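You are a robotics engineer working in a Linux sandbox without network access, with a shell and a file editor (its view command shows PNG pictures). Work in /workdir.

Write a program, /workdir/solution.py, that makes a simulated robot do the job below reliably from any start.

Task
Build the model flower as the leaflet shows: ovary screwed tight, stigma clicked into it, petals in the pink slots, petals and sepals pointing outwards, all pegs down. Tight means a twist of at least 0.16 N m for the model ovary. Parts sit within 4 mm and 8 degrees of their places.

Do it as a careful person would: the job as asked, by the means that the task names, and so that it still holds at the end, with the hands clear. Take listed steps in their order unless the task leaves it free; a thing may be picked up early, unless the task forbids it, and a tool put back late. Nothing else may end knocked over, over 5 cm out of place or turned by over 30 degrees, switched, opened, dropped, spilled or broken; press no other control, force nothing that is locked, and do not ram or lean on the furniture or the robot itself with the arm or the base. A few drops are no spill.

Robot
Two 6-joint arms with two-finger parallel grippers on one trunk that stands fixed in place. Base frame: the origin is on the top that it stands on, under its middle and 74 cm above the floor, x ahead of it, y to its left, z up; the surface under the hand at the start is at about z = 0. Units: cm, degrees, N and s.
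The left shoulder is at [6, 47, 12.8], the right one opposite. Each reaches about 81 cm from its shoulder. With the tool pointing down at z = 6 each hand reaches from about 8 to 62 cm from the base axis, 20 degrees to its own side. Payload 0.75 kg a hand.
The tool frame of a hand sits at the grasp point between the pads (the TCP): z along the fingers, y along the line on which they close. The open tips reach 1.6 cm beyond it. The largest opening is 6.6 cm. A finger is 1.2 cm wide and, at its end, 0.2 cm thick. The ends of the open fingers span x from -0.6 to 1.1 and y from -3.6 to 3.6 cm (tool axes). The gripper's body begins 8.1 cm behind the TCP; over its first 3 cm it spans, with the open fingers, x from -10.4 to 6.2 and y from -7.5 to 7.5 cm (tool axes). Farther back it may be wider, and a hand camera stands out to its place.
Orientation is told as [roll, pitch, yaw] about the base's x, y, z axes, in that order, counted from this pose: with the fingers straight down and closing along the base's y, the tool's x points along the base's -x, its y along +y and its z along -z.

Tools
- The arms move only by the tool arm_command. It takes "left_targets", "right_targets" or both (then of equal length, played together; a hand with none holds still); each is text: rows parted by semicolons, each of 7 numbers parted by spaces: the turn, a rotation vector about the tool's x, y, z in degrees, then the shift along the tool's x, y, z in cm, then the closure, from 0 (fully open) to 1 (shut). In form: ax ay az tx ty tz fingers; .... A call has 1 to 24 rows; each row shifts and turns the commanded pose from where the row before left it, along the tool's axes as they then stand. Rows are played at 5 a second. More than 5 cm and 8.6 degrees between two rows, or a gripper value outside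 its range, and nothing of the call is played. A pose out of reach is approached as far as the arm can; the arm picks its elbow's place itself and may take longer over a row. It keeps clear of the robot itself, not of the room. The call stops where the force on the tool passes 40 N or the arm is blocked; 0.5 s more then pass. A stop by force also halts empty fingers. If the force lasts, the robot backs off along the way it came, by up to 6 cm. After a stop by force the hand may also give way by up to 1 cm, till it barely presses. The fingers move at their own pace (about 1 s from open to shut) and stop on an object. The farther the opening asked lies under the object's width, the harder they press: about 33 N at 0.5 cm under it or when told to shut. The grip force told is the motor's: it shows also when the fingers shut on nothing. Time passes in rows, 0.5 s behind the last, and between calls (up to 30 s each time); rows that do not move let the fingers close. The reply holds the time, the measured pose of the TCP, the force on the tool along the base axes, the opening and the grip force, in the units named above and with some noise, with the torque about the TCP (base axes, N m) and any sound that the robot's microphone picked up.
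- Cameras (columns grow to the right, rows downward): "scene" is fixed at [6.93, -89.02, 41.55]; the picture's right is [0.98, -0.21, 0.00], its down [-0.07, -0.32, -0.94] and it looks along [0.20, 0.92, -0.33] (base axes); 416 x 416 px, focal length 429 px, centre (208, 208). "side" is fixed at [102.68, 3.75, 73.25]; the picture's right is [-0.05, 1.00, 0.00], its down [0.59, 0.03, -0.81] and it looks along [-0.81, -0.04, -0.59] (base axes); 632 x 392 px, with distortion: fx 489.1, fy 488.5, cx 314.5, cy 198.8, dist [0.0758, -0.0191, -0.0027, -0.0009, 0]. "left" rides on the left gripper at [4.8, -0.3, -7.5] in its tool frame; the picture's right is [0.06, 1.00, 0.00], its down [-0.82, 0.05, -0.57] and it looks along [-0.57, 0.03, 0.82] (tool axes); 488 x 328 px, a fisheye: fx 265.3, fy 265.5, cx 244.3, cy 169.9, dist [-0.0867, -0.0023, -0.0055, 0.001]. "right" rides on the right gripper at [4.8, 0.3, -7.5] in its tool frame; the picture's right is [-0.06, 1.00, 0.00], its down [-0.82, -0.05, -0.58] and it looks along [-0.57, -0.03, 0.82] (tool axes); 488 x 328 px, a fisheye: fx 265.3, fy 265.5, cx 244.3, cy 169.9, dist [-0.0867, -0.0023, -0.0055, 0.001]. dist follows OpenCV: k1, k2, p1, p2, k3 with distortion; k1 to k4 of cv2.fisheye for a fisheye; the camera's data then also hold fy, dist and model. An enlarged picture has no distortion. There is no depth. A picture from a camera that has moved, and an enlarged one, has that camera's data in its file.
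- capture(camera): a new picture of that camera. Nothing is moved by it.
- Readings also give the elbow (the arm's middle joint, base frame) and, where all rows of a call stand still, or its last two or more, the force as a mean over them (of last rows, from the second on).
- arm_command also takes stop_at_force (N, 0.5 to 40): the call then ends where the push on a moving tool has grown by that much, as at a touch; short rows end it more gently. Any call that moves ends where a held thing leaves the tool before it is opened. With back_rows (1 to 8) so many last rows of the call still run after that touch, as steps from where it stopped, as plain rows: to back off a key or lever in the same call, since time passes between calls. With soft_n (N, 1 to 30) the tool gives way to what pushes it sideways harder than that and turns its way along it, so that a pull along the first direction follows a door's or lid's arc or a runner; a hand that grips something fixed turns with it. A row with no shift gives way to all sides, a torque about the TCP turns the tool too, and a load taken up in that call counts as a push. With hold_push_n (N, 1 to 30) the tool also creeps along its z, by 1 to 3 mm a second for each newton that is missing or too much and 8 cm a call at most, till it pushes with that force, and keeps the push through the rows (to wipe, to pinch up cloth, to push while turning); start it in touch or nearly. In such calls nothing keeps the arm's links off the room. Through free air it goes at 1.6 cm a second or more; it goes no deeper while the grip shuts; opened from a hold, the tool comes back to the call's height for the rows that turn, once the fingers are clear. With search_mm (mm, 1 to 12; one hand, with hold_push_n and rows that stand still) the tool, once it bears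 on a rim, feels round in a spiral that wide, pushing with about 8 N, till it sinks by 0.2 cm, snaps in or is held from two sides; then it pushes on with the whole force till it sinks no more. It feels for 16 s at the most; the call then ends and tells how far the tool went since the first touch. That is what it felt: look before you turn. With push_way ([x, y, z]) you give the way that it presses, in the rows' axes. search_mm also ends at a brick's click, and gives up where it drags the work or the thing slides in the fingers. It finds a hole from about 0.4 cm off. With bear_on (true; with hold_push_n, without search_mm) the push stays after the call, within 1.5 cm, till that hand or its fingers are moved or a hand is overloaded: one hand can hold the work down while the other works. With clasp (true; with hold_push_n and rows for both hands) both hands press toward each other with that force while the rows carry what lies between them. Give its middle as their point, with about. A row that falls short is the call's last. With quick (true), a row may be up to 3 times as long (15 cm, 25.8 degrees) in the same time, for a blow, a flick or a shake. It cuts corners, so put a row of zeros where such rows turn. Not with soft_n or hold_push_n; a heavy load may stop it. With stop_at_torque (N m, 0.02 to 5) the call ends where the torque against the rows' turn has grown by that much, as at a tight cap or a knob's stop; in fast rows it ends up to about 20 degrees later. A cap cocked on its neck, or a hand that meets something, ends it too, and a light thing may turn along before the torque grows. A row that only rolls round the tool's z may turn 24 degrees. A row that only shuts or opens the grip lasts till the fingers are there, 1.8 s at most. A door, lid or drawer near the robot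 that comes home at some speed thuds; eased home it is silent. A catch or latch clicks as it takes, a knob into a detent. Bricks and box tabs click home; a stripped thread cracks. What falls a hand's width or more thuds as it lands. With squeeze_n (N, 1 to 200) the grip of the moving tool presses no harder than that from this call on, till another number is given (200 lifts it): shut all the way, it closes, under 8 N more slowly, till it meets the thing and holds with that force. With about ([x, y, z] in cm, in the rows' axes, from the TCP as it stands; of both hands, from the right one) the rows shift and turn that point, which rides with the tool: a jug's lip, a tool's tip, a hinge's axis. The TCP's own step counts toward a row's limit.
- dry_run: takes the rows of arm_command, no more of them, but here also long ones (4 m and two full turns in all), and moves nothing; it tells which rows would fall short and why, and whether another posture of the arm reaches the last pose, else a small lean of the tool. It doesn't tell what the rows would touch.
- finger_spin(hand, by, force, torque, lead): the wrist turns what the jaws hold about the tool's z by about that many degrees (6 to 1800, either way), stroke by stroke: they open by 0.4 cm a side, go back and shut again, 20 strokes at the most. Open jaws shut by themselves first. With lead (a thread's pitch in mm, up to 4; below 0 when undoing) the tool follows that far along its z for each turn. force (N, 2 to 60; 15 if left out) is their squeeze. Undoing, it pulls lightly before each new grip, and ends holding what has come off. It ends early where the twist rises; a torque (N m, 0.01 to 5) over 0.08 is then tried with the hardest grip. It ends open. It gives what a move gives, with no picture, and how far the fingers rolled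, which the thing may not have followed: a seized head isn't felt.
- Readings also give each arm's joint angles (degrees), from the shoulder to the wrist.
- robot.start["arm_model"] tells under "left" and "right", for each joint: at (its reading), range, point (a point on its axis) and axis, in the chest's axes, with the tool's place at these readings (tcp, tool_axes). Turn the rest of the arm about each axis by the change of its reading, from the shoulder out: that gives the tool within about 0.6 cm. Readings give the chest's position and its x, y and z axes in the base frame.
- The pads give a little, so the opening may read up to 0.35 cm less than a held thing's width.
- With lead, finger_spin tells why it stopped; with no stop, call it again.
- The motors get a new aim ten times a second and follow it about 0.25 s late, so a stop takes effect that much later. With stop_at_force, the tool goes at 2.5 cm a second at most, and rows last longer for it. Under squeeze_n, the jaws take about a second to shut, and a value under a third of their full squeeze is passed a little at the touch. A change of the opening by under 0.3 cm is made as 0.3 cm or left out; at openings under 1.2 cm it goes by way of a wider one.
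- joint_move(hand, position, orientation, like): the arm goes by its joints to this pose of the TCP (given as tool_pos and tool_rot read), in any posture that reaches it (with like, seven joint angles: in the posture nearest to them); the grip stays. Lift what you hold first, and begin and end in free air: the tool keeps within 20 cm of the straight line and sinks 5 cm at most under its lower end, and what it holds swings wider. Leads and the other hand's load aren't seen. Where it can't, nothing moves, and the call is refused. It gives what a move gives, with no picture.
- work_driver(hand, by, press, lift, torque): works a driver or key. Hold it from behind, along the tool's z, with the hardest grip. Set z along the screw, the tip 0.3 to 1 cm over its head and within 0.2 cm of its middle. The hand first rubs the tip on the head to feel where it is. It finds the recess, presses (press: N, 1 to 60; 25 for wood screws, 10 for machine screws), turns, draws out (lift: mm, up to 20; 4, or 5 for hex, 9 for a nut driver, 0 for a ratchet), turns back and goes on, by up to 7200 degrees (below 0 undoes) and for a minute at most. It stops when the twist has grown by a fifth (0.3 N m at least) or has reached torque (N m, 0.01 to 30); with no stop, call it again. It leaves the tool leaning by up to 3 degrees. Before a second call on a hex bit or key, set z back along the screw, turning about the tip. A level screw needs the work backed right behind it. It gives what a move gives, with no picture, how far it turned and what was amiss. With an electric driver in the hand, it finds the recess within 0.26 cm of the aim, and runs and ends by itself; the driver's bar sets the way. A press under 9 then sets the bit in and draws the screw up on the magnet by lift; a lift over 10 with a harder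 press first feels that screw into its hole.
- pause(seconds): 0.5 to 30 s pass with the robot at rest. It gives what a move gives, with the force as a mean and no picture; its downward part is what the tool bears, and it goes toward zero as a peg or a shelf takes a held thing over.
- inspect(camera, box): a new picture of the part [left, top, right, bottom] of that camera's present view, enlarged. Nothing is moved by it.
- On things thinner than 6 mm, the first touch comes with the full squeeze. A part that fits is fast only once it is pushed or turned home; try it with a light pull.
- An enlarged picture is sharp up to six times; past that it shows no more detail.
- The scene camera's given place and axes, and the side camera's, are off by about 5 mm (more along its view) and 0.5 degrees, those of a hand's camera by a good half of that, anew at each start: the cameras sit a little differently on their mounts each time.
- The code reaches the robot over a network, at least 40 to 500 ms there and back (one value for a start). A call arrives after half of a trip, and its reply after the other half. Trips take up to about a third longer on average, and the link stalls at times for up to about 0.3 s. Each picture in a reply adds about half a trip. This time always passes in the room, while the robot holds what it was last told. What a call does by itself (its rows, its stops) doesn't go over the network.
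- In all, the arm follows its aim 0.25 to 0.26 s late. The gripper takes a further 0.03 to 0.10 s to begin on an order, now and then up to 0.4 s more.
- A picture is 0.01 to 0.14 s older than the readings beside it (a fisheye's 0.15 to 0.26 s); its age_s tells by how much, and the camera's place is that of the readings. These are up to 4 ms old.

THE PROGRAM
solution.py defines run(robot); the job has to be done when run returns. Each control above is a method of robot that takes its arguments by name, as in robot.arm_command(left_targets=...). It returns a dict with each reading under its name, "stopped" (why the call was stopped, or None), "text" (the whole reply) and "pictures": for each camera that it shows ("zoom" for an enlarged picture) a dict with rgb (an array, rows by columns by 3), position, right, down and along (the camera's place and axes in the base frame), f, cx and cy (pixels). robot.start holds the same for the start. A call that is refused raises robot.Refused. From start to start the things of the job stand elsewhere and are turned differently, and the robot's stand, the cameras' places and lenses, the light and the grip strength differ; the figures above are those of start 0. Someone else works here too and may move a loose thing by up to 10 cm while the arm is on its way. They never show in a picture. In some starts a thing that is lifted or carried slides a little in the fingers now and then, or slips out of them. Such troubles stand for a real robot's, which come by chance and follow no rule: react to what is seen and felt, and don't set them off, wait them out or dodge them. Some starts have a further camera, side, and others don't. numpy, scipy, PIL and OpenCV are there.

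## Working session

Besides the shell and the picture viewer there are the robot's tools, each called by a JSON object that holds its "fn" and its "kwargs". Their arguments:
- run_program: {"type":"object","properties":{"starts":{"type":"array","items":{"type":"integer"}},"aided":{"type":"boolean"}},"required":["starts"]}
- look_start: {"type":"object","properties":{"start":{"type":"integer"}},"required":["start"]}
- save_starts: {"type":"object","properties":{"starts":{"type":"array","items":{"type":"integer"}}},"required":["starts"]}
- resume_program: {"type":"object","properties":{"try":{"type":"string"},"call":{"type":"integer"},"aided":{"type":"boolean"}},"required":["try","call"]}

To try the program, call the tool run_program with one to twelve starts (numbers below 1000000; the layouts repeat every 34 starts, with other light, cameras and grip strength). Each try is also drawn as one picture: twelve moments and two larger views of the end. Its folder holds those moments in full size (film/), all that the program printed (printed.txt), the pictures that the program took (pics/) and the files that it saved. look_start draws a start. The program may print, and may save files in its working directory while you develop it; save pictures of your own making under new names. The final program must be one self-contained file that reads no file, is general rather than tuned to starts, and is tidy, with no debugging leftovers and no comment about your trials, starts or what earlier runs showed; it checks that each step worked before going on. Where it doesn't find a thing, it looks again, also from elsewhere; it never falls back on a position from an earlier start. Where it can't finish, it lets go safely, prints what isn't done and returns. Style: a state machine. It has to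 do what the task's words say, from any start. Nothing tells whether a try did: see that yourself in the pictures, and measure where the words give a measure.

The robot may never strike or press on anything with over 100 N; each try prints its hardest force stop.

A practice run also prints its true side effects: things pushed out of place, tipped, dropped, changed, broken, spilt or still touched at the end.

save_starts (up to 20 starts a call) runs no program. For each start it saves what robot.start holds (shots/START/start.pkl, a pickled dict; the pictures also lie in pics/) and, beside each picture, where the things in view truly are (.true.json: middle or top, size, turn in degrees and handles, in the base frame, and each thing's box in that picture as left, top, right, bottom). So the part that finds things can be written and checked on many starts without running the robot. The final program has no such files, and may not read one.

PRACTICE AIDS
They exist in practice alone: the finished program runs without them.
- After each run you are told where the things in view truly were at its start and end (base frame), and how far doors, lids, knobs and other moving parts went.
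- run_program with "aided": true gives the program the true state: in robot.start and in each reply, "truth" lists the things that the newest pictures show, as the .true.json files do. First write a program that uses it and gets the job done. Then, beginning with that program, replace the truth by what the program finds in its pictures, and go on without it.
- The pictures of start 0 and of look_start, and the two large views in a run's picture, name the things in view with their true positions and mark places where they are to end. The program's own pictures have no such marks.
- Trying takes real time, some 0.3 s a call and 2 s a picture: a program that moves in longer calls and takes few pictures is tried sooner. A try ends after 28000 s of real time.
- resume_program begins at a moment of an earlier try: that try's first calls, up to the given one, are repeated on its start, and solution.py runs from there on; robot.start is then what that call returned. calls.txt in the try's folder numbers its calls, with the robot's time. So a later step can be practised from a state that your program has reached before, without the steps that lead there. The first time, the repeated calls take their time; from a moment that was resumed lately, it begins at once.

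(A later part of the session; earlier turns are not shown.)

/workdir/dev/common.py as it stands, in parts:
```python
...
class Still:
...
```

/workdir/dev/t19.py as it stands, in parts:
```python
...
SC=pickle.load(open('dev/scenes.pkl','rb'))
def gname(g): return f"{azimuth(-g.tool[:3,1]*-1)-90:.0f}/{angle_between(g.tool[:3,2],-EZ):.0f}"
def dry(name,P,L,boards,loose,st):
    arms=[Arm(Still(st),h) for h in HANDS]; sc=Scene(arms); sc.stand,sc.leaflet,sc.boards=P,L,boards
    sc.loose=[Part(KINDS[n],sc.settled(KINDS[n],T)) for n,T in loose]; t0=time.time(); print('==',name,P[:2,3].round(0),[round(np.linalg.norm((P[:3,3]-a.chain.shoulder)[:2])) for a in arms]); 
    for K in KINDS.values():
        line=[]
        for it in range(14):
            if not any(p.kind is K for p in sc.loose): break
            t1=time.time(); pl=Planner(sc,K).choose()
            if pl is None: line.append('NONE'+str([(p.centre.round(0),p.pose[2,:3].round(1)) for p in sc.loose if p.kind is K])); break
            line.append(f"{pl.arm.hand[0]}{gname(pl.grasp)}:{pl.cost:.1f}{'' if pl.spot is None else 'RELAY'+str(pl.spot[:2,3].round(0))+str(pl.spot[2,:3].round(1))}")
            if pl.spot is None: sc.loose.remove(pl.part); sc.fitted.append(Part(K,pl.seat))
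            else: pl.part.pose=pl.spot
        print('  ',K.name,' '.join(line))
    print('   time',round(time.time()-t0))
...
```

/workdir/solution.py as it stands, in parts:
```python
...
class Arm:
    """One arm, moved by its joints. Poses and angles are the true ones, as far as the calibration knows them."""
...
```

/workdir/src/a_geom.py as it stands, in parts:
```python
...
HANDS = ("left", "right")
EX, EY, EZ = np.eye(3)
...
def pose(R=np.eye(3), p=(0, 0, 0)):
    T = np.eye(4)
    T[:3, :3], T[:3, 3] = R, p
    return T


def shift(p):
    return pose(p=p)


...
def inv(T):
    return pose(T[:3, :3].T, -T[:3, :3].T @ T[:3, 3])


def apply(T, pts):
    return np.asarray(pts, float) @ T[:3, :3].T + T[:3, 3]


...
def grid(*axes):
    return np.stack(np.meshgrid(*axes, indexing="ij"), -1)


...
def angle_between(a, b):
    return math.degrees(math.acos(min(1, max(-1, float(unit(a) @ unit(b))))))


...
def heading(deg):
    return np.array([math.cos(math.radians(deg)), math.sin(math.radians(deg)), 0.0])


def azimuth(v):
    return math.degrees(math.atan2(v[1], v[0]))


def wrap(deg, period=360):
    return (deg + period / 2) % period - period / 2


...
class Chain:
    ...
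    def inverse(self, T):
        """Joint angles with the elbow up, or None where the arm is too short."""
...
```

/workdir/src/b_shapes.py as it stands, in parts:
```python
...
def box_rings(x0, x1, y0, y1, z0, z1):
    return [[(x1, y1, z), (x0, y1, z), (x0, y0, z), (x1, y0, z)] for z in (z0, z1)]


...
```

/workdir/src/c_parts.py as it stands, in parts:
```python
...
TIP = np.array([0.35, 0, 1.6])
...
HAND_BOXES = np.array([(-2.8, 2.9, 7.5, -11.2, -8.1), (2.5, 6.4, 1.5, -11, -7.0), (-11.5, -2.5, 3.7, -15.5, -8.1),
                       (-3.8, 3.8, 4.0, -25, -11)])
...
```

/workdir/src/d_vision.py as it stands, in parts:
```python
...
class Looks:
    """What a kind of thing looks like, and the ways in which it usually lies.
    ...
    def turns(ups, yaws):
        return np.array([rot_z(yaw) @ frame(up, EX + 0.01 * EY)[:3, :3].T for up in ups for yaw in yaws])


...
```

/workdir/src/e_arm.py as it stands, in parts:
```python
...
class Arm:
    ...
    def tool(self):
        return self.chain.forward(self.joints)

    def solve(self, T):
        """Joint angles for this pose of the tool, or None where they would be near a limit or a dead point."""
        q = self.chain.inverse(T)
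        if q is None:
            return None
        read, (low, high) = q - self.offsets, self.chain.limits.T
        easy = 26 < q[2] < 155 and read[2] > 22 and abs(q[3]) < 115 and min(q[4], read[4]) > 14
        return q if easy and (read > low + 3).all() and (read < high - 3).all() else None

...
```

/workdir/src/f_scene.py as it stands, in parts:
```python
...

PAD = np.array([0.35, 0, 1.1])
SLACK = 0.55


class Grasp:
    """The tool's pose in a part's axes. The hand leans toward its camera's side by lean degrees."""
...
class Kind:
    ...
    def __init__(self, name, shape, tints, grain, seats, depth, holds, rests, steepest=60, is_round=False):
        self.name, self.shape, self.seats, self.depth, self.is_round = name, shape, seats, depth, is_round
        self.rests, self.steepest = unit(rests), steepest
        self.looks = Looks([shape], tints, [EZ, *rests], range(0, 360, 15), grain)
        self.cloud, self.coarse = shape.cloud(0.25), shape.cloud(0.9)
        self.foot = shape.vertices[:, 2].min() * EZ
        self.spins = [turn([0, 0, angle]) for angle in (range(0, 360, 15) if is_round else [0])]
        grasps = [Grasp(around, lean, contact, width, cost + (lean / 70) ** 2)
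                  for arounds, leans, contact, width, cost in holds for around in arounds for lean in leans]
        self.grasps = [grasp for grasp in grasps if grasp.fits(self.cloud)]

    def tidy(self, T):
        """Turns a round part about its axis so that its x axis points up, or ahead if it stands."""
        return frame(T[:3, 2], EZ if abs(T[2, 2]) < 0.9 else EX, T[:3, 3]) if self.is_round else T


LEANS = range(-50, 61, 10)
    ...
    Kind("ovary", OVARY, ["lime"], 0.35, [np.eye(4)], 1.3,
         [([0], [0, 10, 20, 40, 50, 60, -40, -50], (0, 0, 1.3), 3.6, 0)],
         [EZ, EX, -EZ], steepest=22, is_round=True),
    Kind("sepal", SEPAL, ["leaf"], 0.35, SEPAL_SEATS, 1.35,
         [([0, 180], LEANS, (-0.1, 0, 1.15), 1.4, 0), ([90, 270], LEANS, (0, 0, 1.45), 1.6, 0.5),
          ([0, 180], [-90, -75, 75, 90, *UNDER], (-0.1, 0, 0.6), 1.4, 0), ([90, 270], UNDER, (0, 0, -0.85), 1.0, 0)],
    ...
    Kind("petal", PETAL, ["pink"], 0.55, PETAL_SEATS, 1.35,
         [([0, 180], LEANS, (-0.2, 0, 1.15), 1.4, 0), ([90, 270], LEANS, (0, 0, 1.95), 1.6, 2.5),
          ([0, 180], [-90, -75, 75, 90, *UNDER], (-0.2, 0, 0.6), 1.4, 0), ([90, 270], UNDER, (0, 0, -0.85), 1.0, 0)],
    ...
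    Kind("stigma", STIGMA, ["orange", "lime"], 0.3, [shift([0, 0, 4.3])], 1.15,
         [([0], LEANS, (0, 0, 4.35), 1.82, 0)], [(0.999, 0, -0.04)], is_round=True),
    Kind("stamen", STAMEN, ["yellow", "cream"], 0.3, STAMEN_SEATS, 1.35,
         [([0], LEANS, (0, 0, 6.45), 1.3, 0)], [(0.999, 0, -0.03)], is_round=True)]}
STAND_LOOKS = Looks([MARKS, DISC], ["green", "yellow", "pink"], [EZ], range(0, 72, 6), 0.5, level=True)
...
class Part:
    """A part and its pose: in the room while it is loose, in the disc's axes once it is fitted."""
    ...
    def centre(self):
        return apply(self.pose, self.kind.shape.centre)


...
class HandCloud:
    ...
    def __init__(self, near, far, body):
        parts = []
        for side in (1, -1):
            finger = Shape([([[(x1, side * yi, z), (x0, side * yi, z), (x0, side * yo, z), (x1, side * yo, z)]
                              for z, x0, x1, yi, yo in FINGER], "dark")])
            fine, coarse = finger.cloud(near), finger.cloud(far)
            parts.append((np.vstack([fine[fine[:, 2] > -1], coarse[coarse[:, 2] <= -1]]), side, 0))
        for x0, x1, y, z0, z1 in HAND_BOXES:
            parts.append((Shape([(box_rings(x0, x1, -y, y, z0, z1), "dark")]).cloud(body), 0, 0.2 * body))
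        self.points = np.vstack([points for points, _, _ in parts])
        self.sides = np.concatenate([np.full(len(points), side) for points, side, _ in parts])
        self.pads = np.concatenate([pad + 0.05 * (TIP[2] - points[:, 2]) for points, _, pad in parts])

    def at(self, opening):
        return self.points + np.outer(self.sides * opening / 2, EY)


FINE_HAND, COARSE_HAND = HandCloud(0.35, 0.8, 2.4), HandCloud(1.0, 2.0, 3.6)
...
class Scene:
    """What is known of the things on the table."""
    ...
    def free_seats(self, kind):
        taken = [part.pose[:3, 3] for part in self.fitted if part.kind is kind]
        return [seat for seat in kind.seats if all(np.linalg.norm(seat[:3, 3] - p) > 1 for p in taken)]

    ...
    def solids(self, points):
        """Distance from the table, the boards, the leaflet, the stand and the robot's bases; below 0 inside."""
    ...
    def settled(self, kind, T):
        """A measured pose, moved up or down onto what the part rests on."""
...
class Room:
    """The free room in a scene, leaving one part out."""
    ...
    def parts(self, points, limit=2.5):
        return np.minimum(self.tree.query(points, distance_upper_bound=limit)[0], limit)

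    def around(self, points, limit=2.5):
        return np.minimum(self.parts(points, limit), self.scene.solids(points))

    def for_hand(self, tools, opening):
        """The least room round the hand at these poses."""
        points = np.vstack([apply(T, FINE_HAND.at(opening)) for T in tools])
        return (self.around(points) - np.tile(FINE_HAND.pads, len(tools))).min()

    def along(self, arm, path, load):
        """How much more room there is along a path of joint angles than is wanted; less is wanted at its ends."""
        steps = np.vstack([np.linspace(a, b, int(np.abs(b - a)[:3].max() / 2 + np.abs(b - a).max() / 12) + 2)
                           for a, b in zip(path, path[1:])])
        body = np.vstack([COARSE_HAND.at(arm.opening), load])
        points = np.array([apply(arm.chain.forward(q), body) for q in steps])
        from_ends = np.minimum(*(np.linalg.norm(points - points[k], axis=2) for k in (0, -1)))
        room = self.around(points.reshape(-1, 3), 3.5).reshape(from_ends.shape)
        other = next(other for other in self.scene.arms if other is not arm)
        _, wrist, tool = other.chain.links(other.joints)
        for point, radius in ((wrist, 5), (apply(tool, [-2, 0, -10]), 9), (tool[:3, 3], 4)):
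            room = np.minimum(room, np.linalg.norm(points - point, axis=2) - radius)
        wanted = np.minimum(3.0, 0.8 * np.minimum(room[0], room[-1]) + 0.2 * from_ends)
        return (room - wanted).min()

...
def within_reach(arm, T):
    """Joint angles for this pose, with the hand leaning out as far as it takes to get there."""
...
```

```bash
cd /workdir; cat > src/g_plan.py <<'EOF'


# ---------------------------------------------------------------- planning

NEVER = 1e3
STANDOFF = shift([0, 0, -5.0])
HAND_CORNERS = np.array([box_rings(x0, x1, -y, y, z0, z1) for x0, x1, y, z0, z1 in HAND_BOXES]).reshape(-1, 3)


class Move:
    """A pose of a hand's tool, the grasp that goes with it, and what it costs."""

    def __init__(self, cost=NEVER, arm=None, grasp=None, tool=None):
        self.cost, self.arm, self.grasp, self.tool = cost, arm, grasp, tool

    def plus(self, cost):
        return Move(self.cost + cost, self.arm, self.grasp, self.tool)


def by_cost(option):
    return option.cost


def strain(arm, T):
    """Cost of holding the tool at a pose, by its slant and by the arm's posture."""
    if T[2, 2] > -0.42 or abs(T[2, 1]) > 0.8 or (HAND_CORNERS @ T[2, :3]).min() + T[2, 3] < 0.9:
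        return NEVER
    q = arm.solve(T)
    if q is None:
        return NEVER
    return ((angle_between(T[:3, 2], -EZ) / 55) ** 2 + (max(0, 44 - q[2]) / 16) ** 2 + (max(0, 32 - q[4]) / 14) ** 2
            + (max(0, abs(q[3]) - 50) / 50) ** 2 + (max(0, abs(q[5]) - 150) / 30) ** 2)


def tightness(room):
    """Cost of working with this much room."""
    return NEVER if room < 0.1 else 3 * (max(0, 0.7 - room) / 0.6) ** 2


def moves_at(kind, T, holds):
    """The moves that take these holds on a part at this pose, the easiest first and obstacles aside."""
    spins = kind.spins if abs(T[2, 2]) > 0.9 else kind.spins[::12]
    moves = [Move(hold.cost, hold.arm, hold.grasp, T @ spin @ hold.grasp.tool) for hold in holds for spin in spins]
    moves = [move.plus(strain(move.arm, move.tool)) for move in moves]
    return sorted((move for move in moves if move.cost < NEVER), key=by_cost)


def cheapest(moves, hindrance):
    """The best of some sorted moves; their hindrance is slow to reckon and is left out where it can't matter."""
    best = Move()
    for move in moves[:30]:
        if move.cost >= best.cost - 0.1:
            break
        best = min(best, move.plus(hindrance(move)), key=by_cost)
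    return best


def plan_reach(room, moves):
    """The best of some moves that take a part from the table or lay it there."""
    def hindrance(move):
        if move.arm.solve(move.tool @ STANDOFF) is None or move.arm.solve(shift(3 * EZ) @ move.tool) is None:
            return NEVER
        return tightness(room.for_hand(move.tool, move.grasp.width))

    return cheapest(moves, hindrance)


def plan_seat(room, kind, seat, arm, grasp):
    """The best move that puts a part into a seat with this hand and grasp."""
    place, camera = room.scene.stand @ seat, grasp.tool @ arm.mount
    sight = apply(inv(camera), kind.foot)
    if angle_between(grasp.tool[:3, 2], -EZ) > kind.steepest + 2 or abs(sight[1]) > 0.62 * sight[2]:
        return Move()
    end_on = max(0, 16 - angle_between(camera[:3, 3] - kind.foot, EZ)) / 6

    def hindrance(move):
        hover = shift((kind.depth + 1.2) * EZ) @ move.tool
        if arm.solve(hover) is None or within_reach(arm, shift(7 * EZ) @ move.tool) is None:
            return NEVER
        ray = np.linspace(place[:3, 3], apply(hover, arm.mount[:3, 3]), 24)[2:]
        return 1.5 * (room.parts(ray).min() < 0.45) + tightness(room.for_hand(move.tool, grasp.width))

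    return cheapest(moves_at(kind, place, [Move(end_on ** 2, arm, grasp)]), hindrance)


def resting_poses(room, kind):
    """Poses in which a part could lie on free places of the table, each with the index of its rest."""
    places = grid(np.arange(10, 47, 2.0), np.arange(-30, 31, 2.0), [0.0]).reshape(-1, 3)
    ring = np.array([r * heading(angle) + z * EZ for r in (0, 3, 6) for angle in range(0, 360, 30) for z in (3, 12)])
    places = places[room.around((places[:, None] + ring).reshape(-1, 3), 6).reshape(len(places), -1).min(1) > 2.9]
    chosen = []
    for place in places[np.argsort(np.abs(places - [20, 0, 0]) @ [0.4, 1, 0])]:
        if all(np.linalg.norm(place - other) > 9 for other in chosen):
            chosen.append(place)
    for index, up in enumerate(kind.rests[:4]):
        for R in Looks.turns([up], [0] if kind.is_round and abs(up[2]) > 0.9 else range(0, 360, 30)):
            cloud = kind.cloud @ R.T
            for place in chosen[:5]:
                yield index, kind.tidy(pose(R, place - cloud.mean(0) * [1, 1, 0] - cloud[:, 2].min() * EZ))


class Plan:
    """Which part to take by which move, and where to: into a seat, or to a spot on the table."""

    def __init__(self, cost=NEVER, part=None, pick=None, seat=None, spot=None):
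        self.cost, self.part, self.pick, self.seat, self.spot = cost, part, pick, seat, spot


class Planner:
    """Chooses the next thing to do with the loose parts of one kind."""

    def __init__(self, scene, kind):
        self.scene, self.kind, self.room = scene, kind, Room(scene)
        self.seats, self.known = scene.free_seats(kind), {}
        self.holds = [Move(grasp.cost, arm, grasp) for arm in scene.arms for grasp in kind.grasps]

    def seat_costs(self, hold):
        key = hold.arm, hold.grasp
        if key not in self.known:
            self.known[key] = [plan_seat(self.room, self.kind, seat, *key).cost for seat in self.seats]
        return self.known[key]

    def picks(self, part):
        """The ways to take a part, the best first."""
        room = Room(self.scene, part)
        lifts = np.vstack([apply(shift(rise * EZ) @ part.pose, self.kind.coarse) for rise in (1, 2, 3.5)])
        burden = part.failures + 3 * (room.parts(lifts).min() < 0.25)
        found = [plan_reach(room, moves_at(self.kind, part.pose, [hold])).plus(burden) for hold in self.holds]
        return sorted((move for move in found if move.cost < NEVER), key=by_cost)

    def choose(self):
        """Pairs parts with seats; easy picks and hard seats go first, as room grows for the ones and shrinks for the others."""
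        picks = {part: self.picks(part) for part in self.scene.loose if part.kind is self.kind}
        plans = [[min((Plan(pick.cost + self.seat_costs(pick)[k], part, pick, seat) for pick in options),
                      key=by_cost, default=Plan()) for k, seat in enumerate(self.seats)]
                 for part, options in picks.items()]
        pairs = [plans[i][k] for i, k in zip(*linear_sum_assignment([[min(p.cost, 9) for p in row] for row in plans]))]
        easy = [plan for plan in pairs if plan.cost < 7]
        if easy:
            return min(easy, key=lambda plan: 2 * plan.pick.cost - plan.cost)
        best = min(pairs + [self.relay(part, options[:16]) for part, options in picks.items()], key=by_cost)
        return best if best.cost < NEVER else None

    def relay(self, part, picks):
        """The best way to lay a part down so that it can be fitted, or at least lies better, afterwards."""
        kind, room = self.kind, Room(self.scene, part)
        rank = (kind.rests @ part.pose[2, :3]).argmax()
        onward = sorted((hold.plus(min(self.seat_costs(hold))) for hold in self.holds), key=by_cost)
        onward = [hold for hold in onward[:24] if hold.cost < NEVER]
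        options = []
        for index, spot in resting_poses(room, kind):
            lay = moves_at(kind, spot, picks)
            if lay:
                take, detour = moves_at(kind, spot, onward), 9 if 0 < index < rank else NEVER
                extra = 3 + min(index, 1)
                options.append((extra + lay[0].cost + min([detour, *map(by_cost, take)]), extra, detour, spot, lay, take))
        best = Plan()
        for least, extra, detour, spot, lay, take in sorted(options, key=lambda option: option[0])[:40]:
            if least >= best.cost - 0.3:
                break
            move = plan_reach(room, lay)
            if move.cost < NEVER:
                pick = next(pick for pick in picks if (pick.arm, pick.grasp) == (move.arm, move.grasp))
                cost = extra + move.cost + min(detour, plan_reach(room, take).cost)
                best = min(best, Plan(cost, part, pick, spot=spot), key=by_cost)
        return best
EOF
python3 - <<'EOF'
s=open('src/f_scene.py').read()
a=s.index('    def for_hand'); b=s.index('    def along')
s=s[:a]+'''    def for_hand(self, tool, width):
        """The least room round a hand that holds something of this width, lets go of it, or lifts it."""
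        points = np.vstack([apply(shift(rise * EZ) @ tool, FINE_HAND.at(width + 2 * slack))
                            for rise, slack in ((0, SLACK), (0, 0), (1.5, 0))])
        room = np.minimum(self.parts(points), self.scene.solids(points + 0.25 * EZ))
        return (room.reshape(3, -1) - FINE_HAND.pads).min()

'''+s[b:]
s=s.replace('''[([0], LEANS, (0, 0, 4.35), 1.82, 0)]''','''[([0], [*LEANS, 75, 90, -90], (0, 0, 4.35), 1.82, 0)]''').replace('''[([0], LEANS, (0, 0, 6.45), 1.3, 0)]''','''[([0], [*LEANS, 75, 90, -90], (0, 0, 6.45), 1.3, 0)]''')
s=s.replace("[0, 10, 20, 40, 50, 60, -40, -50]","[0, 10, 20, 35, 45, 55, 90, -90, 135, 180]")
s=s.replace("Grasp(around, lean, contact, width, cost + (lean / 70) ** 2)","Grasp(around, lean, contact, width, cost + min(1, (lean / 70) ** 2))")
s=s.replace("PAD = np.array([0.35, 0, 1.1])","PAD = np.array([0.35, 0, 1.2])").replace("(-0.1, 0, 1.15), 1.4","(-0.1, 0, 1.05), 1.4").replace("(-0.2, 0, 1.15), 1.4","(-0.2, 0, 1.05), 1.4").replace("(0, 0, 1.45), 1.6","(0, 0, 1.35), 1.6").replace("(0, 0, 1.95), 1.6","(0, 0, 1.85), 1.6")
open('src/f_scene.py','w').write(s)
s=open('dev/t19.py').read()
s=s.replace("pl.arm.hand","pl.pick.arm.hand").replace("pl.grasp","pl.pick.grasp")
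open('dev/t19.py','w').write(s)
EOF
python3 dev/t19.py 0 1 3 10 > /tmp/o1 & python3 dev/t19.py 16 21 24 28 33 > /tmp/o2; wait; cat /tmp/o1 /tmp/o2 | sed 's/array//g' | grep -E '==|RELAY|NONE|:[3-9]\.|time'
```

```text
== 012_start0 [40. -5.] [62, 54]
   ovary NONE[(([39., 16.,  4.]), ([ 1.,  0., -0.]))]
   sepal r0/10:0.1 r0/10:0.1 r0/0:0.0 r0/0:0.0 r-90/140:17.3RELAY[ 10. -10.][0.2 1.  0. ] l90/120:14.5RELAY[11. 17.][0.2 1.  0. ] l90/40:5.5
   petal l0/40:2.2 l0/10:0.7 l-180/20:0.8 l0/20:4.4RELAY[10.  8.][-0.5  0.   0.9] r0/20:1.2 l-180/10:4.7RELAY[16.  0.][-0.5  0.   0.9] r-180/10:1.5
   stigma NONE[(([ 14., -33.,   1.]), ([1., 0., 0.]))]
   time 6
== 012_start1 [35.  1.] [55, 56]
   ovary NONE[(([46., 19.,  2.]), ([ 0.9,  0. , -0.4]))]
   time 6
== 012_start10 [28.  0.] [52, 52]
   ovary l0/45:5.0RELAY[14. 10.][0. 0. 1.] l0/0:0.0
   time 8
== 012_start3 [31.  6.] [48, 59]
   ovary NONE[(([36., 25.,  4.]), ([ 1., -0., -0.]))]
   sepal r0/30:0.5 r0/0:0.2 r-180/0:0.0 r90/40:1.5 r90/40:5.0
   stamen r0/10:0.1 r0/40:3.4 r0/20:0.3 r0/50:2.6 NONE[(([ 38., -16.,   5.]), ([0., 0., 1.]))]
   time 6
== 012_start16 [28.  7.] [46, 58]
   ovary NONE[(([38., 23.,  4.]), ([ 1.,  0., -0.]))]
   stigma r0/50:3.0
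   stamen r0/50:3.5 r0/10:0.1 r0/20:0.3 r0/20:0.3 l0/60:10.4RELAY[14. 13.][ 1.  0. -0.] l0/50:3.7
   time 6
== 012_start21 [24. -1.] [51, 50]
   ovary NONE[(([38., 17.,  4.]), ([ 1., -0., -0.]))]
   time 8
== 012_start24 [27.  1.] [50, 53]
   ovary NONE[(([40., 19.,  4.]), ([ 1.,  0., -0.]))]
   petal l0/0:0.7 l0/0:0.7 l0/0:0.7 l0/0:0.7 l-180/50:4.9RELAY[10. 24.][-0.5  0.   0.9] l0/10:1.1
   stigma r0/90:6.2RELAY[ 14. -23.][ 1.  0. -0.] r0/50:2.2
   time 8
== 012_start28 [30.  1.] [52, 54]
   ovary NONE[(([48., 10.,  2.]), ([ 1.,  0., -0.]))]
   sepal r0/10:0.2 r-180/0:0.0 r0/0:0.0 r0/10:0.2 NONE[(([ 33., -14.,   1.]), ([-0.2, -0. , -1. ]))]
   time 6
== 012_start33 [35.  6.] [50, 61]
   ovary NONE[(([45., 22.,  4.]), ([ 1.,  0., -0.]))]
   stigma NONE[(([ 14., -32.,   1.]), ([ 1.,  0., -0.]))]
   stamen r0/40:3.4 r0/20:0.3 r0/40:4.8 r0/20:0.3 r0/50:2.4
   time 6
```

```bash
cd /workdir; cat > dev/t20.py <<'EOF'
from t19 import *
def why(run,name):
    P,L,boards,loose,st=SC[run]; arms=[Arm(Still(st),h) for h in HANDS]; sc=Scene(arms); sc.stand,sc.leaflet,sc.boards=P,L,boards
    sc.loose=[Part(KINDS[n],sc.settled(KINDS[n],T)) for n,T in loose]; K=KINDS[name]; pl=Planner(sc,K)
    for p in sc.loose:
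        if p.kind is K and p.pose[2,2]<.7:
            pk=pl.picks(p); room=Room(sc,p); print(run,name,p.centre,p.pose[2,:3],round(azimuth(p.pose[:3,2])),[(q.arm.hand[0],gname(q.grasp),round(q.cost,1)) for q in pk[:16]])
            a=arms[0 if p.centre[1]>0 else 1]
            for g in K.grasps:
                for s in K.spins[::12]:
                    T=p.pose@s@g.tool
                    if T[2,2]<-.5: pts=apply(T,FINE_HAND.at(g.width+2*SLACK)); d=room.around(pts)-FINE_HAND.pads; print('    ',gname(g),round(strain(a,T),1),a.chain.inverse(T).round(0),d.min().round(2),FINE_HAND.points[d.argmin()].round(1),pts[d.argmin()].round(1))
why('012_start21','ovary');why('012_start28','ovary'); why('012_start0','stigma')
EOF
python3 dev/t20.py | sed 's/array//g;s/np.float64//g' | cut -c1-220
```

```text
012_start21 ovary [38.463 16.646  3.739] [ 1.    -0.    -0.019] -113 [('l', '0/90', (1.0)), ('l', '0/90', (1.0)), ('l', '0/135', (3.1))]
     0/35 1000.0 [ 61.  47.  70. -42. 102. -46.] -2.3 [ -3.8  -3.6 -16.7] [28.9  3.  10.3]
     0/45 0.7 [ 59.  42.  74. -36.  94. -47.] -1.66 [ -5.9  -3.7 -15.5] [29.1  3.8 10.9]
     0/55 0.4 [ 56.  37.  78. -30.  87. -49.] -2.27 [-11.5  -3.7 -15.5] [27.9  1.  10.3]
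     0/90 0.0 [ 43.  23.  92.  -1.  65. -69.] 0.69 [ -3.5  -3.4 -25. ] [34.  14.8 29.9]
     0/90 0.0 [ 42.  23.  93.  -1.  64. 110.] 0.69 [ -3.5  -3.4 -25. ] [43.2 19.2 30. ]
     0/135 0.6 [  23.   25.  103.   51.   64. -118.] 0.28 [ 6.4 -1.5 -7. ] [41.3 27.3  5.5]
012_start28 ovary [47.515  9.944  2.061] [ 1.     0.    -0.027] 69 [('l', '0/90', (1.0)), ('l', '0/90', (1.0))]
     0/35 1000.0 [24. 48. 72. 61. 72. 65.] -3.64 [-11.5  -3.7  -8.1] [55.9 21.1 -2.7]
     0/45 1000.0 [26. 45. 71. 51. 69. 73.] -2.12 [ -2.8  -7.5 -11.2] [58.3 16.8  8.3]
     0/55 0.4 [29. 44. 69. 40. 67. 82.] -2.04 [-11.5  -3.7 -12.3] [57.1 24.2  5.9]
     0/90 0.0 [ 42.  47.  53.   1.  79. 110.] 0.69 [ -3.5  -3.4 -25. ] [52.  12.1 28.2]
     0/90 0.0 [ 42.  48.  52.   1.  80. -69.] 0.69 [ -3.5  -3.4 -25. ] [42.9  7.5 28.4]Traceback (most recent call last):
  File "/workdir/dev/t20.py", line 13, in <module>
    why('012_start21','ovary');why('012_start28','ovary'); why('012_start0','stigma')
                               ~~~^^^^^^^^^^^^^^^^^^^^^^^
  File "/workdir/dev/t20.py", line 12, in why
    if T[2,2]<-.5: pts=apply(T,FINE_HAND.at(g.width+2*SLACK)); d=room.around(pts)-FINE_HAND.pads; print('    ',gname(g),round(strain(a,T),1),a.chain.inverse(T).round(0),d.min().round(2),FINE_HAND.points[d.argmin()].round(1),pts[d.argmin()].round(1))
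                                                                                                                                             ^^^^^^^^^^^^^^^^^^^^^^^^
AttributeError: 'NoneType' object has no attribute 'round'
```

```bash
cd /workdir; python3 - <<'EOF'
s=open('src/g_plan.py').read()
a=s.index('def resting_poses'); b=s.index('class Plan:')
s=s[:a]+'''def lying(kind, R, place=(0, 0, 0)):
    """The pose of a part that lies on the table at this place, turned in this way."""
    cloud = kind.cloud @ R.T
    return kind.tidy(pose(R, place - cloud.mean(0) * [1, 1, 0] - cloud[:, 2].min() * EZ))


def on_bare_table(kind, T, grasp):
    """Cost of a grasp on a part that lies at this pose with nothing near it."""
    costs = [NEVER]
    for tool in (T @ spin @ grasp.tool for spin in kind.spins[::12]):
        if tool[2, 2] < -0.55 and abs(tool[2, 1]) < 0.5:
            heights = apply(tool, FINE_HAND.at(grasp.width + 2 * SLACK))[:, 2] + GRAZE
            costs.append((angle_between(tool[:3, 2], -EZ) / 55) ** 2 + tightness((heights - FINE_HAND.pads).min()))
    return min(costs)


def free_places(room, radius):
    """Free places on the table, well apart from each other; those between the arms come first."""
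    places = grid(np.arange(8, 47, 2.0), np.arange(-30, 31, 2.0), [0.0]).reshape(-1, 3)
    ring = np.array([r * heading(angle) + 3 * EZ for r in (radius / 2, radius) for angle in range(0, 360, 30)])
    places = places[room.around((places[:, None] + ring).reshape(-1, 3), 3).reshape(len(places), -1).min(1) > 2.4]
    chosen = []
    for place in places[np.argsort(np.abs(places - [14, 0, 0]) @ [0.3, 1, 0])]:
        if all(np.linalg.norm(place - other) > 7 for other in chosen):
            chosen.append(place)
    return chosen[:8]


'''+s[b:]
a=s.index('    def choose')
s=s[:a]+'''    def choose(self):
        """Pairs the parts with the seats and starts with a hard seat, as the room round the seats shrinks."""
        picks = {part: self.picks(part) for part in self.scene.loose if part.kind is self.kind}
        plans = [[min((Plan(pick.cost + self.seat_costs(pick)[k], part, pick, seat) for pick in options),
                      key=by_cost, default=Plan()) for k, seat in enumerate(self.seats)]
                 for part, options in picks.items()]
        pairs = [plans[i][k] for i, k in zip(*linear_sum_assignment([[min(p.cost, 9) for p in row] for row in plans]))]
        easy = [plan for plan in pairs if plan.cost < 7]
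        if easy:
            return max(easy, key=lambda plan: plan.cost - 1.3 * plan.pick.cost)
        prospects = self.prospects()
        best = min(pairs + [self.relay(part, options[:16], prospects) for part, options in picks.items()], key=by_cost)
        return best if best.cost < NEVER else None

    def prospects(self):
        """For each rest of a part, the holds that can take it from there, at the cost of all that then remains."""
        kind, holds = self.kind, self.holds
        rests = [lying(kind, R) for R in Looks.turns(kind.rests[:5], [0])]
        ease = np.array([[on_bare_table(kind, T, hold.grasp) for hold in holds] for T in rests])
        remaining = seating = np.array([min(self.seat_costs(hold)) for hold in holds])
        for _ in range(3):
            from_rest = (ease + remaining + [hold.cost for hold in holds]).min(1, keepdims=True)
            remaining = np.minimum(seating, RELAY + (ease + from_rest).min(0))
        return [sorted((hold.plus(later) for hold, now, later in zip(holds, row, remaining) if now + later < NEVER),
                       key=by_cost)[:14] for row in ease]

    def relay(self, part, picks, prospects):
        """The best way to lay a part down so that it is nearer to being fitted."""
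        kind, room = self.kind, Room(self.scene, part)
        places, options = free_places(room, kind.shape.radius), []
        for up, onward in zip(kind.rests, prospects):
            holds = [pick for pick in picks if on_bare_table(kind, lying(kind, Looks.turns([up], [0])[0]), pick.grasp) < NEVER]
            for R in Looks.turns([up], [0] if kind.is_round and abs(up[2]) > 0.9 else range(0, 360, 30)):
                for spot in (lying(kind, R, place) for place in places):
                    lay = moves_at(kind, spot, holds[:6])
                    take = moves_at(kind, spot, onward) if lay else []
                    if take:
                        options.append((lay[0].cost + take[0].cost, spot, lay, take))
        best = Plan()
        for least, spot, lay, take in sorted(options, key=lambda option: option[0])[:60]:
            if RELAY + least >= best.cost - 0.3:
                break
            move = plan_reach(room, lay)
            if move.cost < NEVER:
                pick = next(pick for pick in picks if (pick.arm, pick.grasp) == (move.arm, move.grasp))
                best = min(best, Plan(RELAY + move.cost + plan_reach(room, take).cost, part, pick, spot=spot), key=by_cost)
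        return best
'''
s=s.replace("NEVER = 1e3\n","NEVER, RELAY = 1e3, 4.0\n")
s=s.replace("tightness(room.for_hand(move.tool, grasp.width))","tightness(room.for_hand(move.tool, grasp.width, RELEASE))").replace("room.for_hand(move.tool, move.grasp.width)","room.for_hand(move.tool, move.grasp.width, SLACK)")
s=s.replace("+ (max(0, abs(q[3]) - 50) / 50) ** 2 +","+ (max(0, q[2] - 148) / 10) ** 2 + (max(0, abs(q[3]) - 50) / 50) ** 2\n            +")
open('src/g_plan.py','w').write(s)
s=open('src/f_scene.py').read()
s=s.replace("SLACK = 0.55\n","SLACK, RELEASE = 0.55, 0.4  # room between each finger and a part on the way to it, and on letting go\nGRAZE = 0.25  # the tips may come this much nearer to what lies under them than to other things\n")
s=s.replace("def for_hand(self, tool, width):","def for_hand(self, tool, width, slack):").replace("FINE_HAND.at(width + 2 * slack))\n                            for rise, slack in ((0, SLACK), (0, 0), (1.5, 0))])","FINE_HAND.at(opening))\n                            for rise, opening in ((0, width + 2 * slack), (0, width), (1.5, width))])").replace("points + 0.25 * EZ","points + GRAZE * EZ")
s=s.replace("[*LEANS, 75, 90, -90]","[*LEANS, 75, 90, 105, -75, -90, -105]").replace("[0, 10, 20, 35, 45, 55, 90, -90, 135, 180]","[0, 10, 20, 35, 45, 55, 70, 90, 110, 135, 180, -70, -90, -110]")
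open('src/f_scene.py','w').write(s)
s=open('src/e_arm.py').read()
s=s.replace("26 < q[2] < 155","26 < q[2] < 165")
open('src/e_arm.py','w').write(s)
EOF
python3 dev/t19.py 0 1 3 10 > /tmp/o1 & python3 dev/t19.py 16 21 24 28 33 > /tmp/o2; wait; cat /tmp/o1 /tmp/o2 | sed 's/array//g' | grep -E '==|RELAY|NONE|:[3-9]\.|time'
```

```text
== 012_start0 [40. -5.] [62, 54]
   ovary l0/90:11.8RELAY[18. -8.][1. 0. 0.] r0/55:7.0RELAY[18. -6.][0. 0. 1.] r0/0:0.0
   sepal r0/10:0.2 r0/10:0.1 r0/0:0.0 r0/0:0.0 r-90/140:16.2RELAY[20. -7.][0.2 1.  0. ] l90/40:6.4
   petal l0/40:4.7 l0/10:0.3 l-180/20:0.5 l-180/0:4.9RELAY[14.  6.][-0.5  0.   0.9] r-180/0:0.6 l0/10:4.9RELAY[10. -2.][-0.5  0.   0.9] r0/10:0.7
   stigma r0/105:8.3RELAY[16.  4.][ 1. -0. -0.] l0/50:2.6
   time 9
== 012_start1 [35.  1.] [55, 56]
   ovary l0/110:14.7RELAY[18.  8.][1. 0. 0.] l0/55:7.0RELAY[14. 12.][0. 0. 1.] l0/0:0.0
   sepal r-180/20:3.8 r0/20:0.3 r0/0:0.0 r90/10:1.3
   time 7
== 012_start10 [28.  0.] [52, 52]
   ovary l0/45:6.0RELAY[16. 10.][0. 0. 1.] l0/0:0.0
   time 8
== 012_start3 [31.  6.] [48, 59]
   ovary l0/70:12.1RELAY[21. -3.][1. 0. 0.] l0/55:7.0RELAY[14. 12.][0. 0. 1.] l0/0:0.0
   sepal r90/50:4.9 r0/30:0.5 r0/0:0.2 r90/40:1.5 r-180/0:0.0
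   stamen r0/50:2.4 r0/50:2.4 r0/20:0.3 r0/10:0.1 r0/50:16.9RELAY[  4. -11.][ 1. -0. -0.] r0/90:9.8RELAY[17.  6.][ 1.  0. -0.] l0/50:4.0
   time 9
== 012_start16 [28.  7.] [46, 58]
   ovary l0/70:12.1RELAY[21. -3.][1. 0. 0.] l0/70:12.1RELAY[21. -3.][1. 0. 0.] l0/70:12.1RELAY[21. -3.][1. 0. 0.] l0/70:12.1RELAY[21. -3.][1. 0. 0.] l0/70:12.1RELAY[21. -3.][1. 0. 0.] l0/70:12.1RELAY[21. -3.][1. 0. 0.] l0/70:12.1RELAY[21. -3.][1. 0. 0.] l0/70:12.1RELAY[21. -3.][1. 0. 0.] l0/70:12.1RELAY[21. -3.][1. 0. 0.] l0/70:12.1RELAY[21. -3.][1. 0. 0.] l0/70:12.1RELAY[21. -3.][1. 0. 0.] l0/70:12.1RELAY[21. -3.][1. 0. 0.] l0/70:12.1RELAY[21. -3.][1. 0. 0.] l0/70:12.1RELAY[21. -3.][1. 0. 0.]
   stigma r0/50:3.0
   stamen r0/40:5.5 r0/50:2.9 r0/20:0.3 r0/20:0.3 r0/10:0.1
   time 22
== 012_start21 [24. -1.] [51, 50]
   ovary l0/70:12.1RELAY[17.  9.][ 1. -0.  0.] l0/55:7.3RELAY[38.  0.][0. 0. 1.] l0/20:0.3
   time 10
== 012_start24 [27.  1.] [50, 53]
   ovary l0/70:12.1RELAY[17.  9.][ 1. -0.  0.] l0/55:7.8RELAY[16. 10.][0. 0. 1.] r0/0:0.2
   petal l0/0:0.3 l0/0:0.3 l0/0:0.3 l0/0:0.3 l-180/50:8.0RELAY[ 4. 14.][-0.5  0.   0.9] r-180/10:2.9
   stigma r0/75:9.1RELAY[ 12. -12.][ 1. -0. -0.] r0/50:2.6
   time 11
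== 012_start28 [30.  1.] [52, 54]
   ovary l0/90:11.9RELAY[15. 11.][ 1. -0.  0.] l0/55:7.0RELAY[14. 12.][0. 0. 1.] l0/0:0.0
   sepal r0/10:0.2 r-180/0:0.0 r0/0:0.0 r0/10:0.2 r-90/160:18.9RELAY[ 14. -12.][-0.2  0.  -1. ] r-90/140:15.5RELAY[ 13. -16.][0.2 1.  0. ] r90/50:7.0
   time 10
== 012_start33 [35.  6.] [50, 61]
   ovary l0/90:11.8RELAY[18.  8.][1. 0. 0.] l0/55:6.9RELAY[26. -6.][0. 0. 1.] l0/0:0.0
   stigma r0/105:7.5RELAY[ 16. -11.][ 1.  0. -0.] r0/50:2.3
   stamen r0/50:2.4 r0/50:2.4 r0/20:0.3 r0/20:0.3 r0/50:16.9RELAY[ 10. -13.][ 1. -0. -0.] r0/90:9.7RELAY[8. 5.][ 1.  0. -0.] l0/50:3.8
   time 10
```

```bash
cd /workdir; cat > dev/t21.py <<'EOF'
from t19 import *
def scene(run):
    P,L,boards,loose,st=SC[run]; arms=[Arm(Still(st),h) for h in HANDS]; sc=Scene(arms); sc.stand,sc.leaflet,sc.boards=P,L,boards
    sc.loose=[Part(KINDS[n],sc.settled(KINDS[n],T)) for n,T in loose]; return sc
sc=scene('012_start3'); K=KINDS['stamen']
sc.loose=[p for p in sc.loose if p.kind is K]; sc.fitted=[Part(k,s) for k in KINDS.values() if k is not K for s in k.seats]; room=Room(sc); a=sc.arms[1]
for seat in K.seats:
    P=sc.stand@seat; print('seat',round(np.linalg.norm((P[:3,3]-a.chain.shoulder)[:2]),1),round(wrap(azimuth(seat[:3,3]@sc.stand[:3,:3].T)-azimuth(sc.stand[:3,3]-a.chain.shoulder))),[(gname(g),round(plan_seat(room,K,seat,a,g).cost,1)) for g in K.grasps[4:12]])
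seat=max(K.seats,key=lambda s:np.linalg.norm(((sc.stand@s)[:3,3]-a.chain.shoulder)[:2]))
for g in K.grasps[8:12]:
    for m in moves_at(K,sc.stand@seat,[Move(0,a,g)]):
        print(gname(g),round(m.cost,1),round(wrap(azimuth(m.tool[:3,2])-azimuth(sc.stand[:3,3]-a.chain.shoulder))),a.solve(shift(2.55*EZ)@m.tool) is not None,round(room.for_hand(m.tool,g.width,.4),2),end=' | ')
    print()
sc=scene('012_start16'); K=KINDS['ovary']; p=[p for p in sc.loose if p.kind is K][0]; p.pose=Planner(sc,K).choose().spot; pl=Planner(sc,K); pk=pl.picks(p); print([(q.arm.hand[0],gname(q.grasp),round(q.cost,1)) for q in pk]); room=Room(sc,p)
for place in free_places(room,K.shape.radius):
    spot=lying(K,np.eye(3),place); lay=moves_at(K,spot,[q for q in pk if on_bare_table(K,spot,q.grasp)<NEVER]); print(place,len(lay),plan_reach(room,lay).cost,plan_reach(room,moves_at(K,spot,pl.prospects()[0])).cost)
EOF
python3 dev/t21.py | sed 's/array//g;s/np.float64//g' | cut -c1-520
```

```text
seat 60.7 -59 [('0/10', 1000.0), ('0/0', 1000.0), ('0/10', 1000.0), ('0/20', 1000.0), ('0/30', 1000.0), ('0/40', 1000.0), ('0/50', 1000.0), ('0/60', 1000.0)]
seat 62.2 13 [('0/10', 1000.0), ('0/0', 1000.0), ('0/10', 1000.0), ('0/20', 1000.0), ('0/30', 1000.0), ('0/40', 1000.0), ('0/50', 1000.0), ('0/60', 1000.0)]
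seat 59.3 85 [('0/10', 1000.0), ('0/0', 1000.0), ('0/10', 1000.0), ('0/20', 1000.0), ('0/30', 1000.0), ('0/40', 1000.0), ('0/50', 1000.0), ('0/60', 1000.0)]
seat 55.9 157 [('0/10', (1.3)), ('0/0', 1000.0), ('0/10', (0.1)), ('0/20', (0.1)), ('0/30', 1000.0), ('0/40', 1000.0), ('0/50', 1000.0), ('0/60', 1000.0)]
seat 56.8 -131 [('0/10', (1.4)), ('0/0', 1000.0), ('0/10', 1000.0), ('0/20', (0.1)), ('0/30', 1000.0), ('0/40', 1000.0), ('0/50', 1000.0), ('0/60', 1000.0)]
0/30 0.3 13 True 0.07 | 0/30 0.3 -17 True -0.11 | 0/30 0.3 -2 True -0.08 | 0/30 0.3 28 True -0.1 | 0/30 0.4 -32 True -0.14 | 0/30 1.1 43 False -0.13 | 
0/40 0.5 13 True -0.03 | 0/40 0.5 28 True -0.13 | 0/40 0.5 -32 True -0.16 | 0/40 0.5 -17 True -0.13 | 0/40 0.5 -2 True -0.14 | 0/40 0.5 43 True -0.14 | 0/40 0.5 -47 True -0.08 | 0/40 1.7 58 False -0.11 | 
0/50 0.8 -47 True -0.1 | 0/50 0.8 -32 True -0.12 | 0/50 0.8 -17 True -0.17 | 0/50 0.8 28 True -0.21 | 0/50 0.8 43 True -0.21 | 0/50 0.8 13 True 0.03 | 0/50 0.8 58 True -0.11 | 0/50 0.9 -2 True -0.18 | 0/50 1.5 -62 False -0.06 | 
0/60 1.2 58 True -0.15 | 0/60 1.2 -47 True -0.12 | 0/60 1.2 -62 True 0.01 | 0/60 1.2 43 True -0.16 | 0/60 1.3 28 True -0.18 | 0/60 1.3 -32 True -0.15 | 0/60 1.5 -17 True -0.15 | 0/60 2.1 13 True -0.01 | 
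[('l', '0/55', (1.0)), ('r', '0/55', (1.0)), ('l', '0/70', (1.1)), ('l', '0/70', (1.1)), ('r', '0/70', (1.1)), ('r', '0/70', (1.1))]
[14.  0.  0.] 28 1000.0 0.12326919817878249
[20. -4.  0.] 25 1000.0 0.7131046381761581
[10. -6.  0.] 27 3.84631590222095 1000.0
[10.  6.  0.] 27 3.5338252407297 1000.0
[40.  0.  0.] 20 1000.0 1000.0
[28. -6.  0.] 24 2.8433492091832977 1000.0
[16. 10.  0.] 30 3.404229249975971 1000.0
[36. -6.  0.] 22 1000.0 1.4391242778476125
```

```bash
cd /workdir; python3 - <<'EOF'
s=open('src/g_plan.py').read()
a=s.index('def free_places'); b=s.index('class Plan:')
s=s[:a]+'''def free_places(room, radius):
    """Free places on the table, well apart from each other; roomy ones and those between the arms come first."""
    places = grid(np.arange(8, 47, 2.0), np.arange(-32, 33, 2.0), [0.0]).reshape(-1, 3)
    ring = np.array([r * heading(angle) + 3 * EZ for r in (radius / 2, radius) for angle in range(0, 360, 30)])
    places = places[room.around((places[:, None] + ring).reshape(-1, 3), 3).reshape(len(places), -1).min(1) > 2.4]
    chosen = []
    for place in places[np.argsort(0.3 * np.abs(places[:, 1]) - room.around(places + 11 * EZ, 9))]:
        if all(np.linalg.norm(place - other) > 6.5 for other in chosen):
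            chosen.append(place)
    return chosen[:10]


'''+s[b:]
s=s.replace("grasp.width, RELEASE))","grasp.width, RELEASE - 0.2))")
open('src/g_plan.py','w').write(s)
s=open('src/f_scene.py').read()
s=s.replace("pad + 0.05 * (TIP[2]","pad + 0.035 * (TIP[2]").replace("0.55, 0.4  #","0.55, 0.35  #").replace("(0, 0, 6.45), 1.3","(0, 0, 6.65), 1.3").replace("0, 0.2 * body))","0, 0.25 * body))")
open('src/f_scene.py','w').write(s)
EOF
python3 dev/t19.py 0 1 3 10 > /tmp/o1 & python3 dev/t19.py 16 21 24 28 33 > /tmp/o2; wait; cat /tmp/o1 /tmp/o2 | sed 's/array//g' | grep -E '==|RELAY|NONE|:[3-9]\.|time' | cut -c1-250
```

```text
== 012_start0 [40. -5.] [62, 54]
   ovary l0/90:11.8RELAY[20. -8.][1. 0. 0.] r0/55:6.8RELAY[ 24. -12.][0. 0. 1.] r0/0:0.0
   sepal r0/10:0.2 r0/10:0.1 r0/0:0.0 r0/0:0.0 r-90/140:14.9RELAY[11. 13.][0.2 1.  0. ] l90/40:6.4
   petal l0/40:4.0 l0/10:0.2 l-180/20:0.4 l0/20:4.4RELAY[10.  6.][-0.5  0.   0.9] r0/20:0.3 l-180/0:4.6RELAY[14.  0.][-0.5  0.   0.9] r-180/0:0.3
   stigma r0/105:7.8RELAY[ 21. -12.][ 1.  0. -0.] r0/50:2.3
   time 10
== 012_start1 [35.  1.] [55, 56]
   ovary l0/110:14.7RELAY[18. 14.][ 1. -0.  0.] l0/55:6.8RELAY[ 8. 14.][0. 0. 1.] l0/0:0.0
   sepal r-180/20:3.8 r0/20:0.3 r0/0:0.0 r90/10:1.3
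   time 7
== 012_start10 [28.  0.] [52, 52]
   ovary l0/45:5.8RELAY[ 46. -12.][0. 0. 1.] r0/0:0.0
   time 8
== 012_start3 [31.  6.] [48, 59]
   ovary l0/90:12.1RELAY[21. -7.][ 1. -0.  0.] r0/55:7.1RELAY[12. -8.][0. 0. 1.] l0/0:0.0
   sepal r90/50:4.9 r0/30:0.5 r0/0:0.2 r90/40:1.5 r-180/0:0.0
   stamen r0/20:1.4 r0/50:2.4 r0/20:0.3 r0/10:0.1 r0/50:11.4RELAY[25. -5.][ 1.  0. -0.] l0/50:3.8
   time 8
== 012_start16 [28.  7.] [46, 58]
   ovary l0/90:11.8RELAY[16. 18.][ 1. -0.  0.] l0/55:6.8RELAY[14. 18.][0. 0. 1.] l0/0:0.0
   stamen r0/40:4.0 r0/50:2.4 r0/20:0.3 r0/20:0.3 r0/10:0.1
   time 8
== 012_start21 [24. -1.] [51, 50]
   ovary l0/90:11.8RELAY[10. 16.][ 1. -0.  0.] l0/55:6.8RELAY[ 8. 16.][0. 0. 1.] l0/0:0.0
   time 9
== 012_start24 [27.  1.] [50, 53]
   ovary l0/90:12.0RELAY[11.  7.][1. 0. 0.] l0/55:7.4RELAY[44.  0.][0. 0. 1.] r0/10:0.1
   petal l0/0:0.0 l0/0:0.0 l0/0:0.0 l0/0:0.0 l-180/50:5.3RELAY[ 8. 18.][-0.5  0.   0.9] l0/20:0.3
   stigma r0/90:7.3RELAY[ 10. -21.][ 1.  0. -0.] r0/50:2.2
   time 9
== 012_start28 [30.  1.] [52, 54]
   ovary l0/90:11.8RELAY[46.  6.][1. 0. 0.] l0/55:7.0RELAY[ 20. -12.][0. 0. 1.] r0/0:0.0
   sepal r0/10:0.3 r0/10:0.1 r0/0:0.0 r-180/0:0.0 r-90/160:18.9RELAY[  8. -18.][-0.2  0.  -1. ] r90/120:13.9RELAY[  7. -18.][0.2 1.  0. ] r90/40:5.7
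   time 7
== 012_start33 [35.  6.] [50, 61]
   ovary l0/70:12.1RELAY[23.  3.][ 1. -0.  0.] r0/55:6.8RELAY[22. -4.][0. 0. 1.] l0/0:0.0
   stigma r0/105:7.4RELAY[  6. -17.][ 1.  0. -0.] r0/50:2.2
   stamen r0/50:2.4 r0/50:2.4 r0/20:0.3 r0/20:0.3 r0/50:11.3RELAY[  5. -15.][ 1.  0. -0.] l0/50:3.8
   time 8
```

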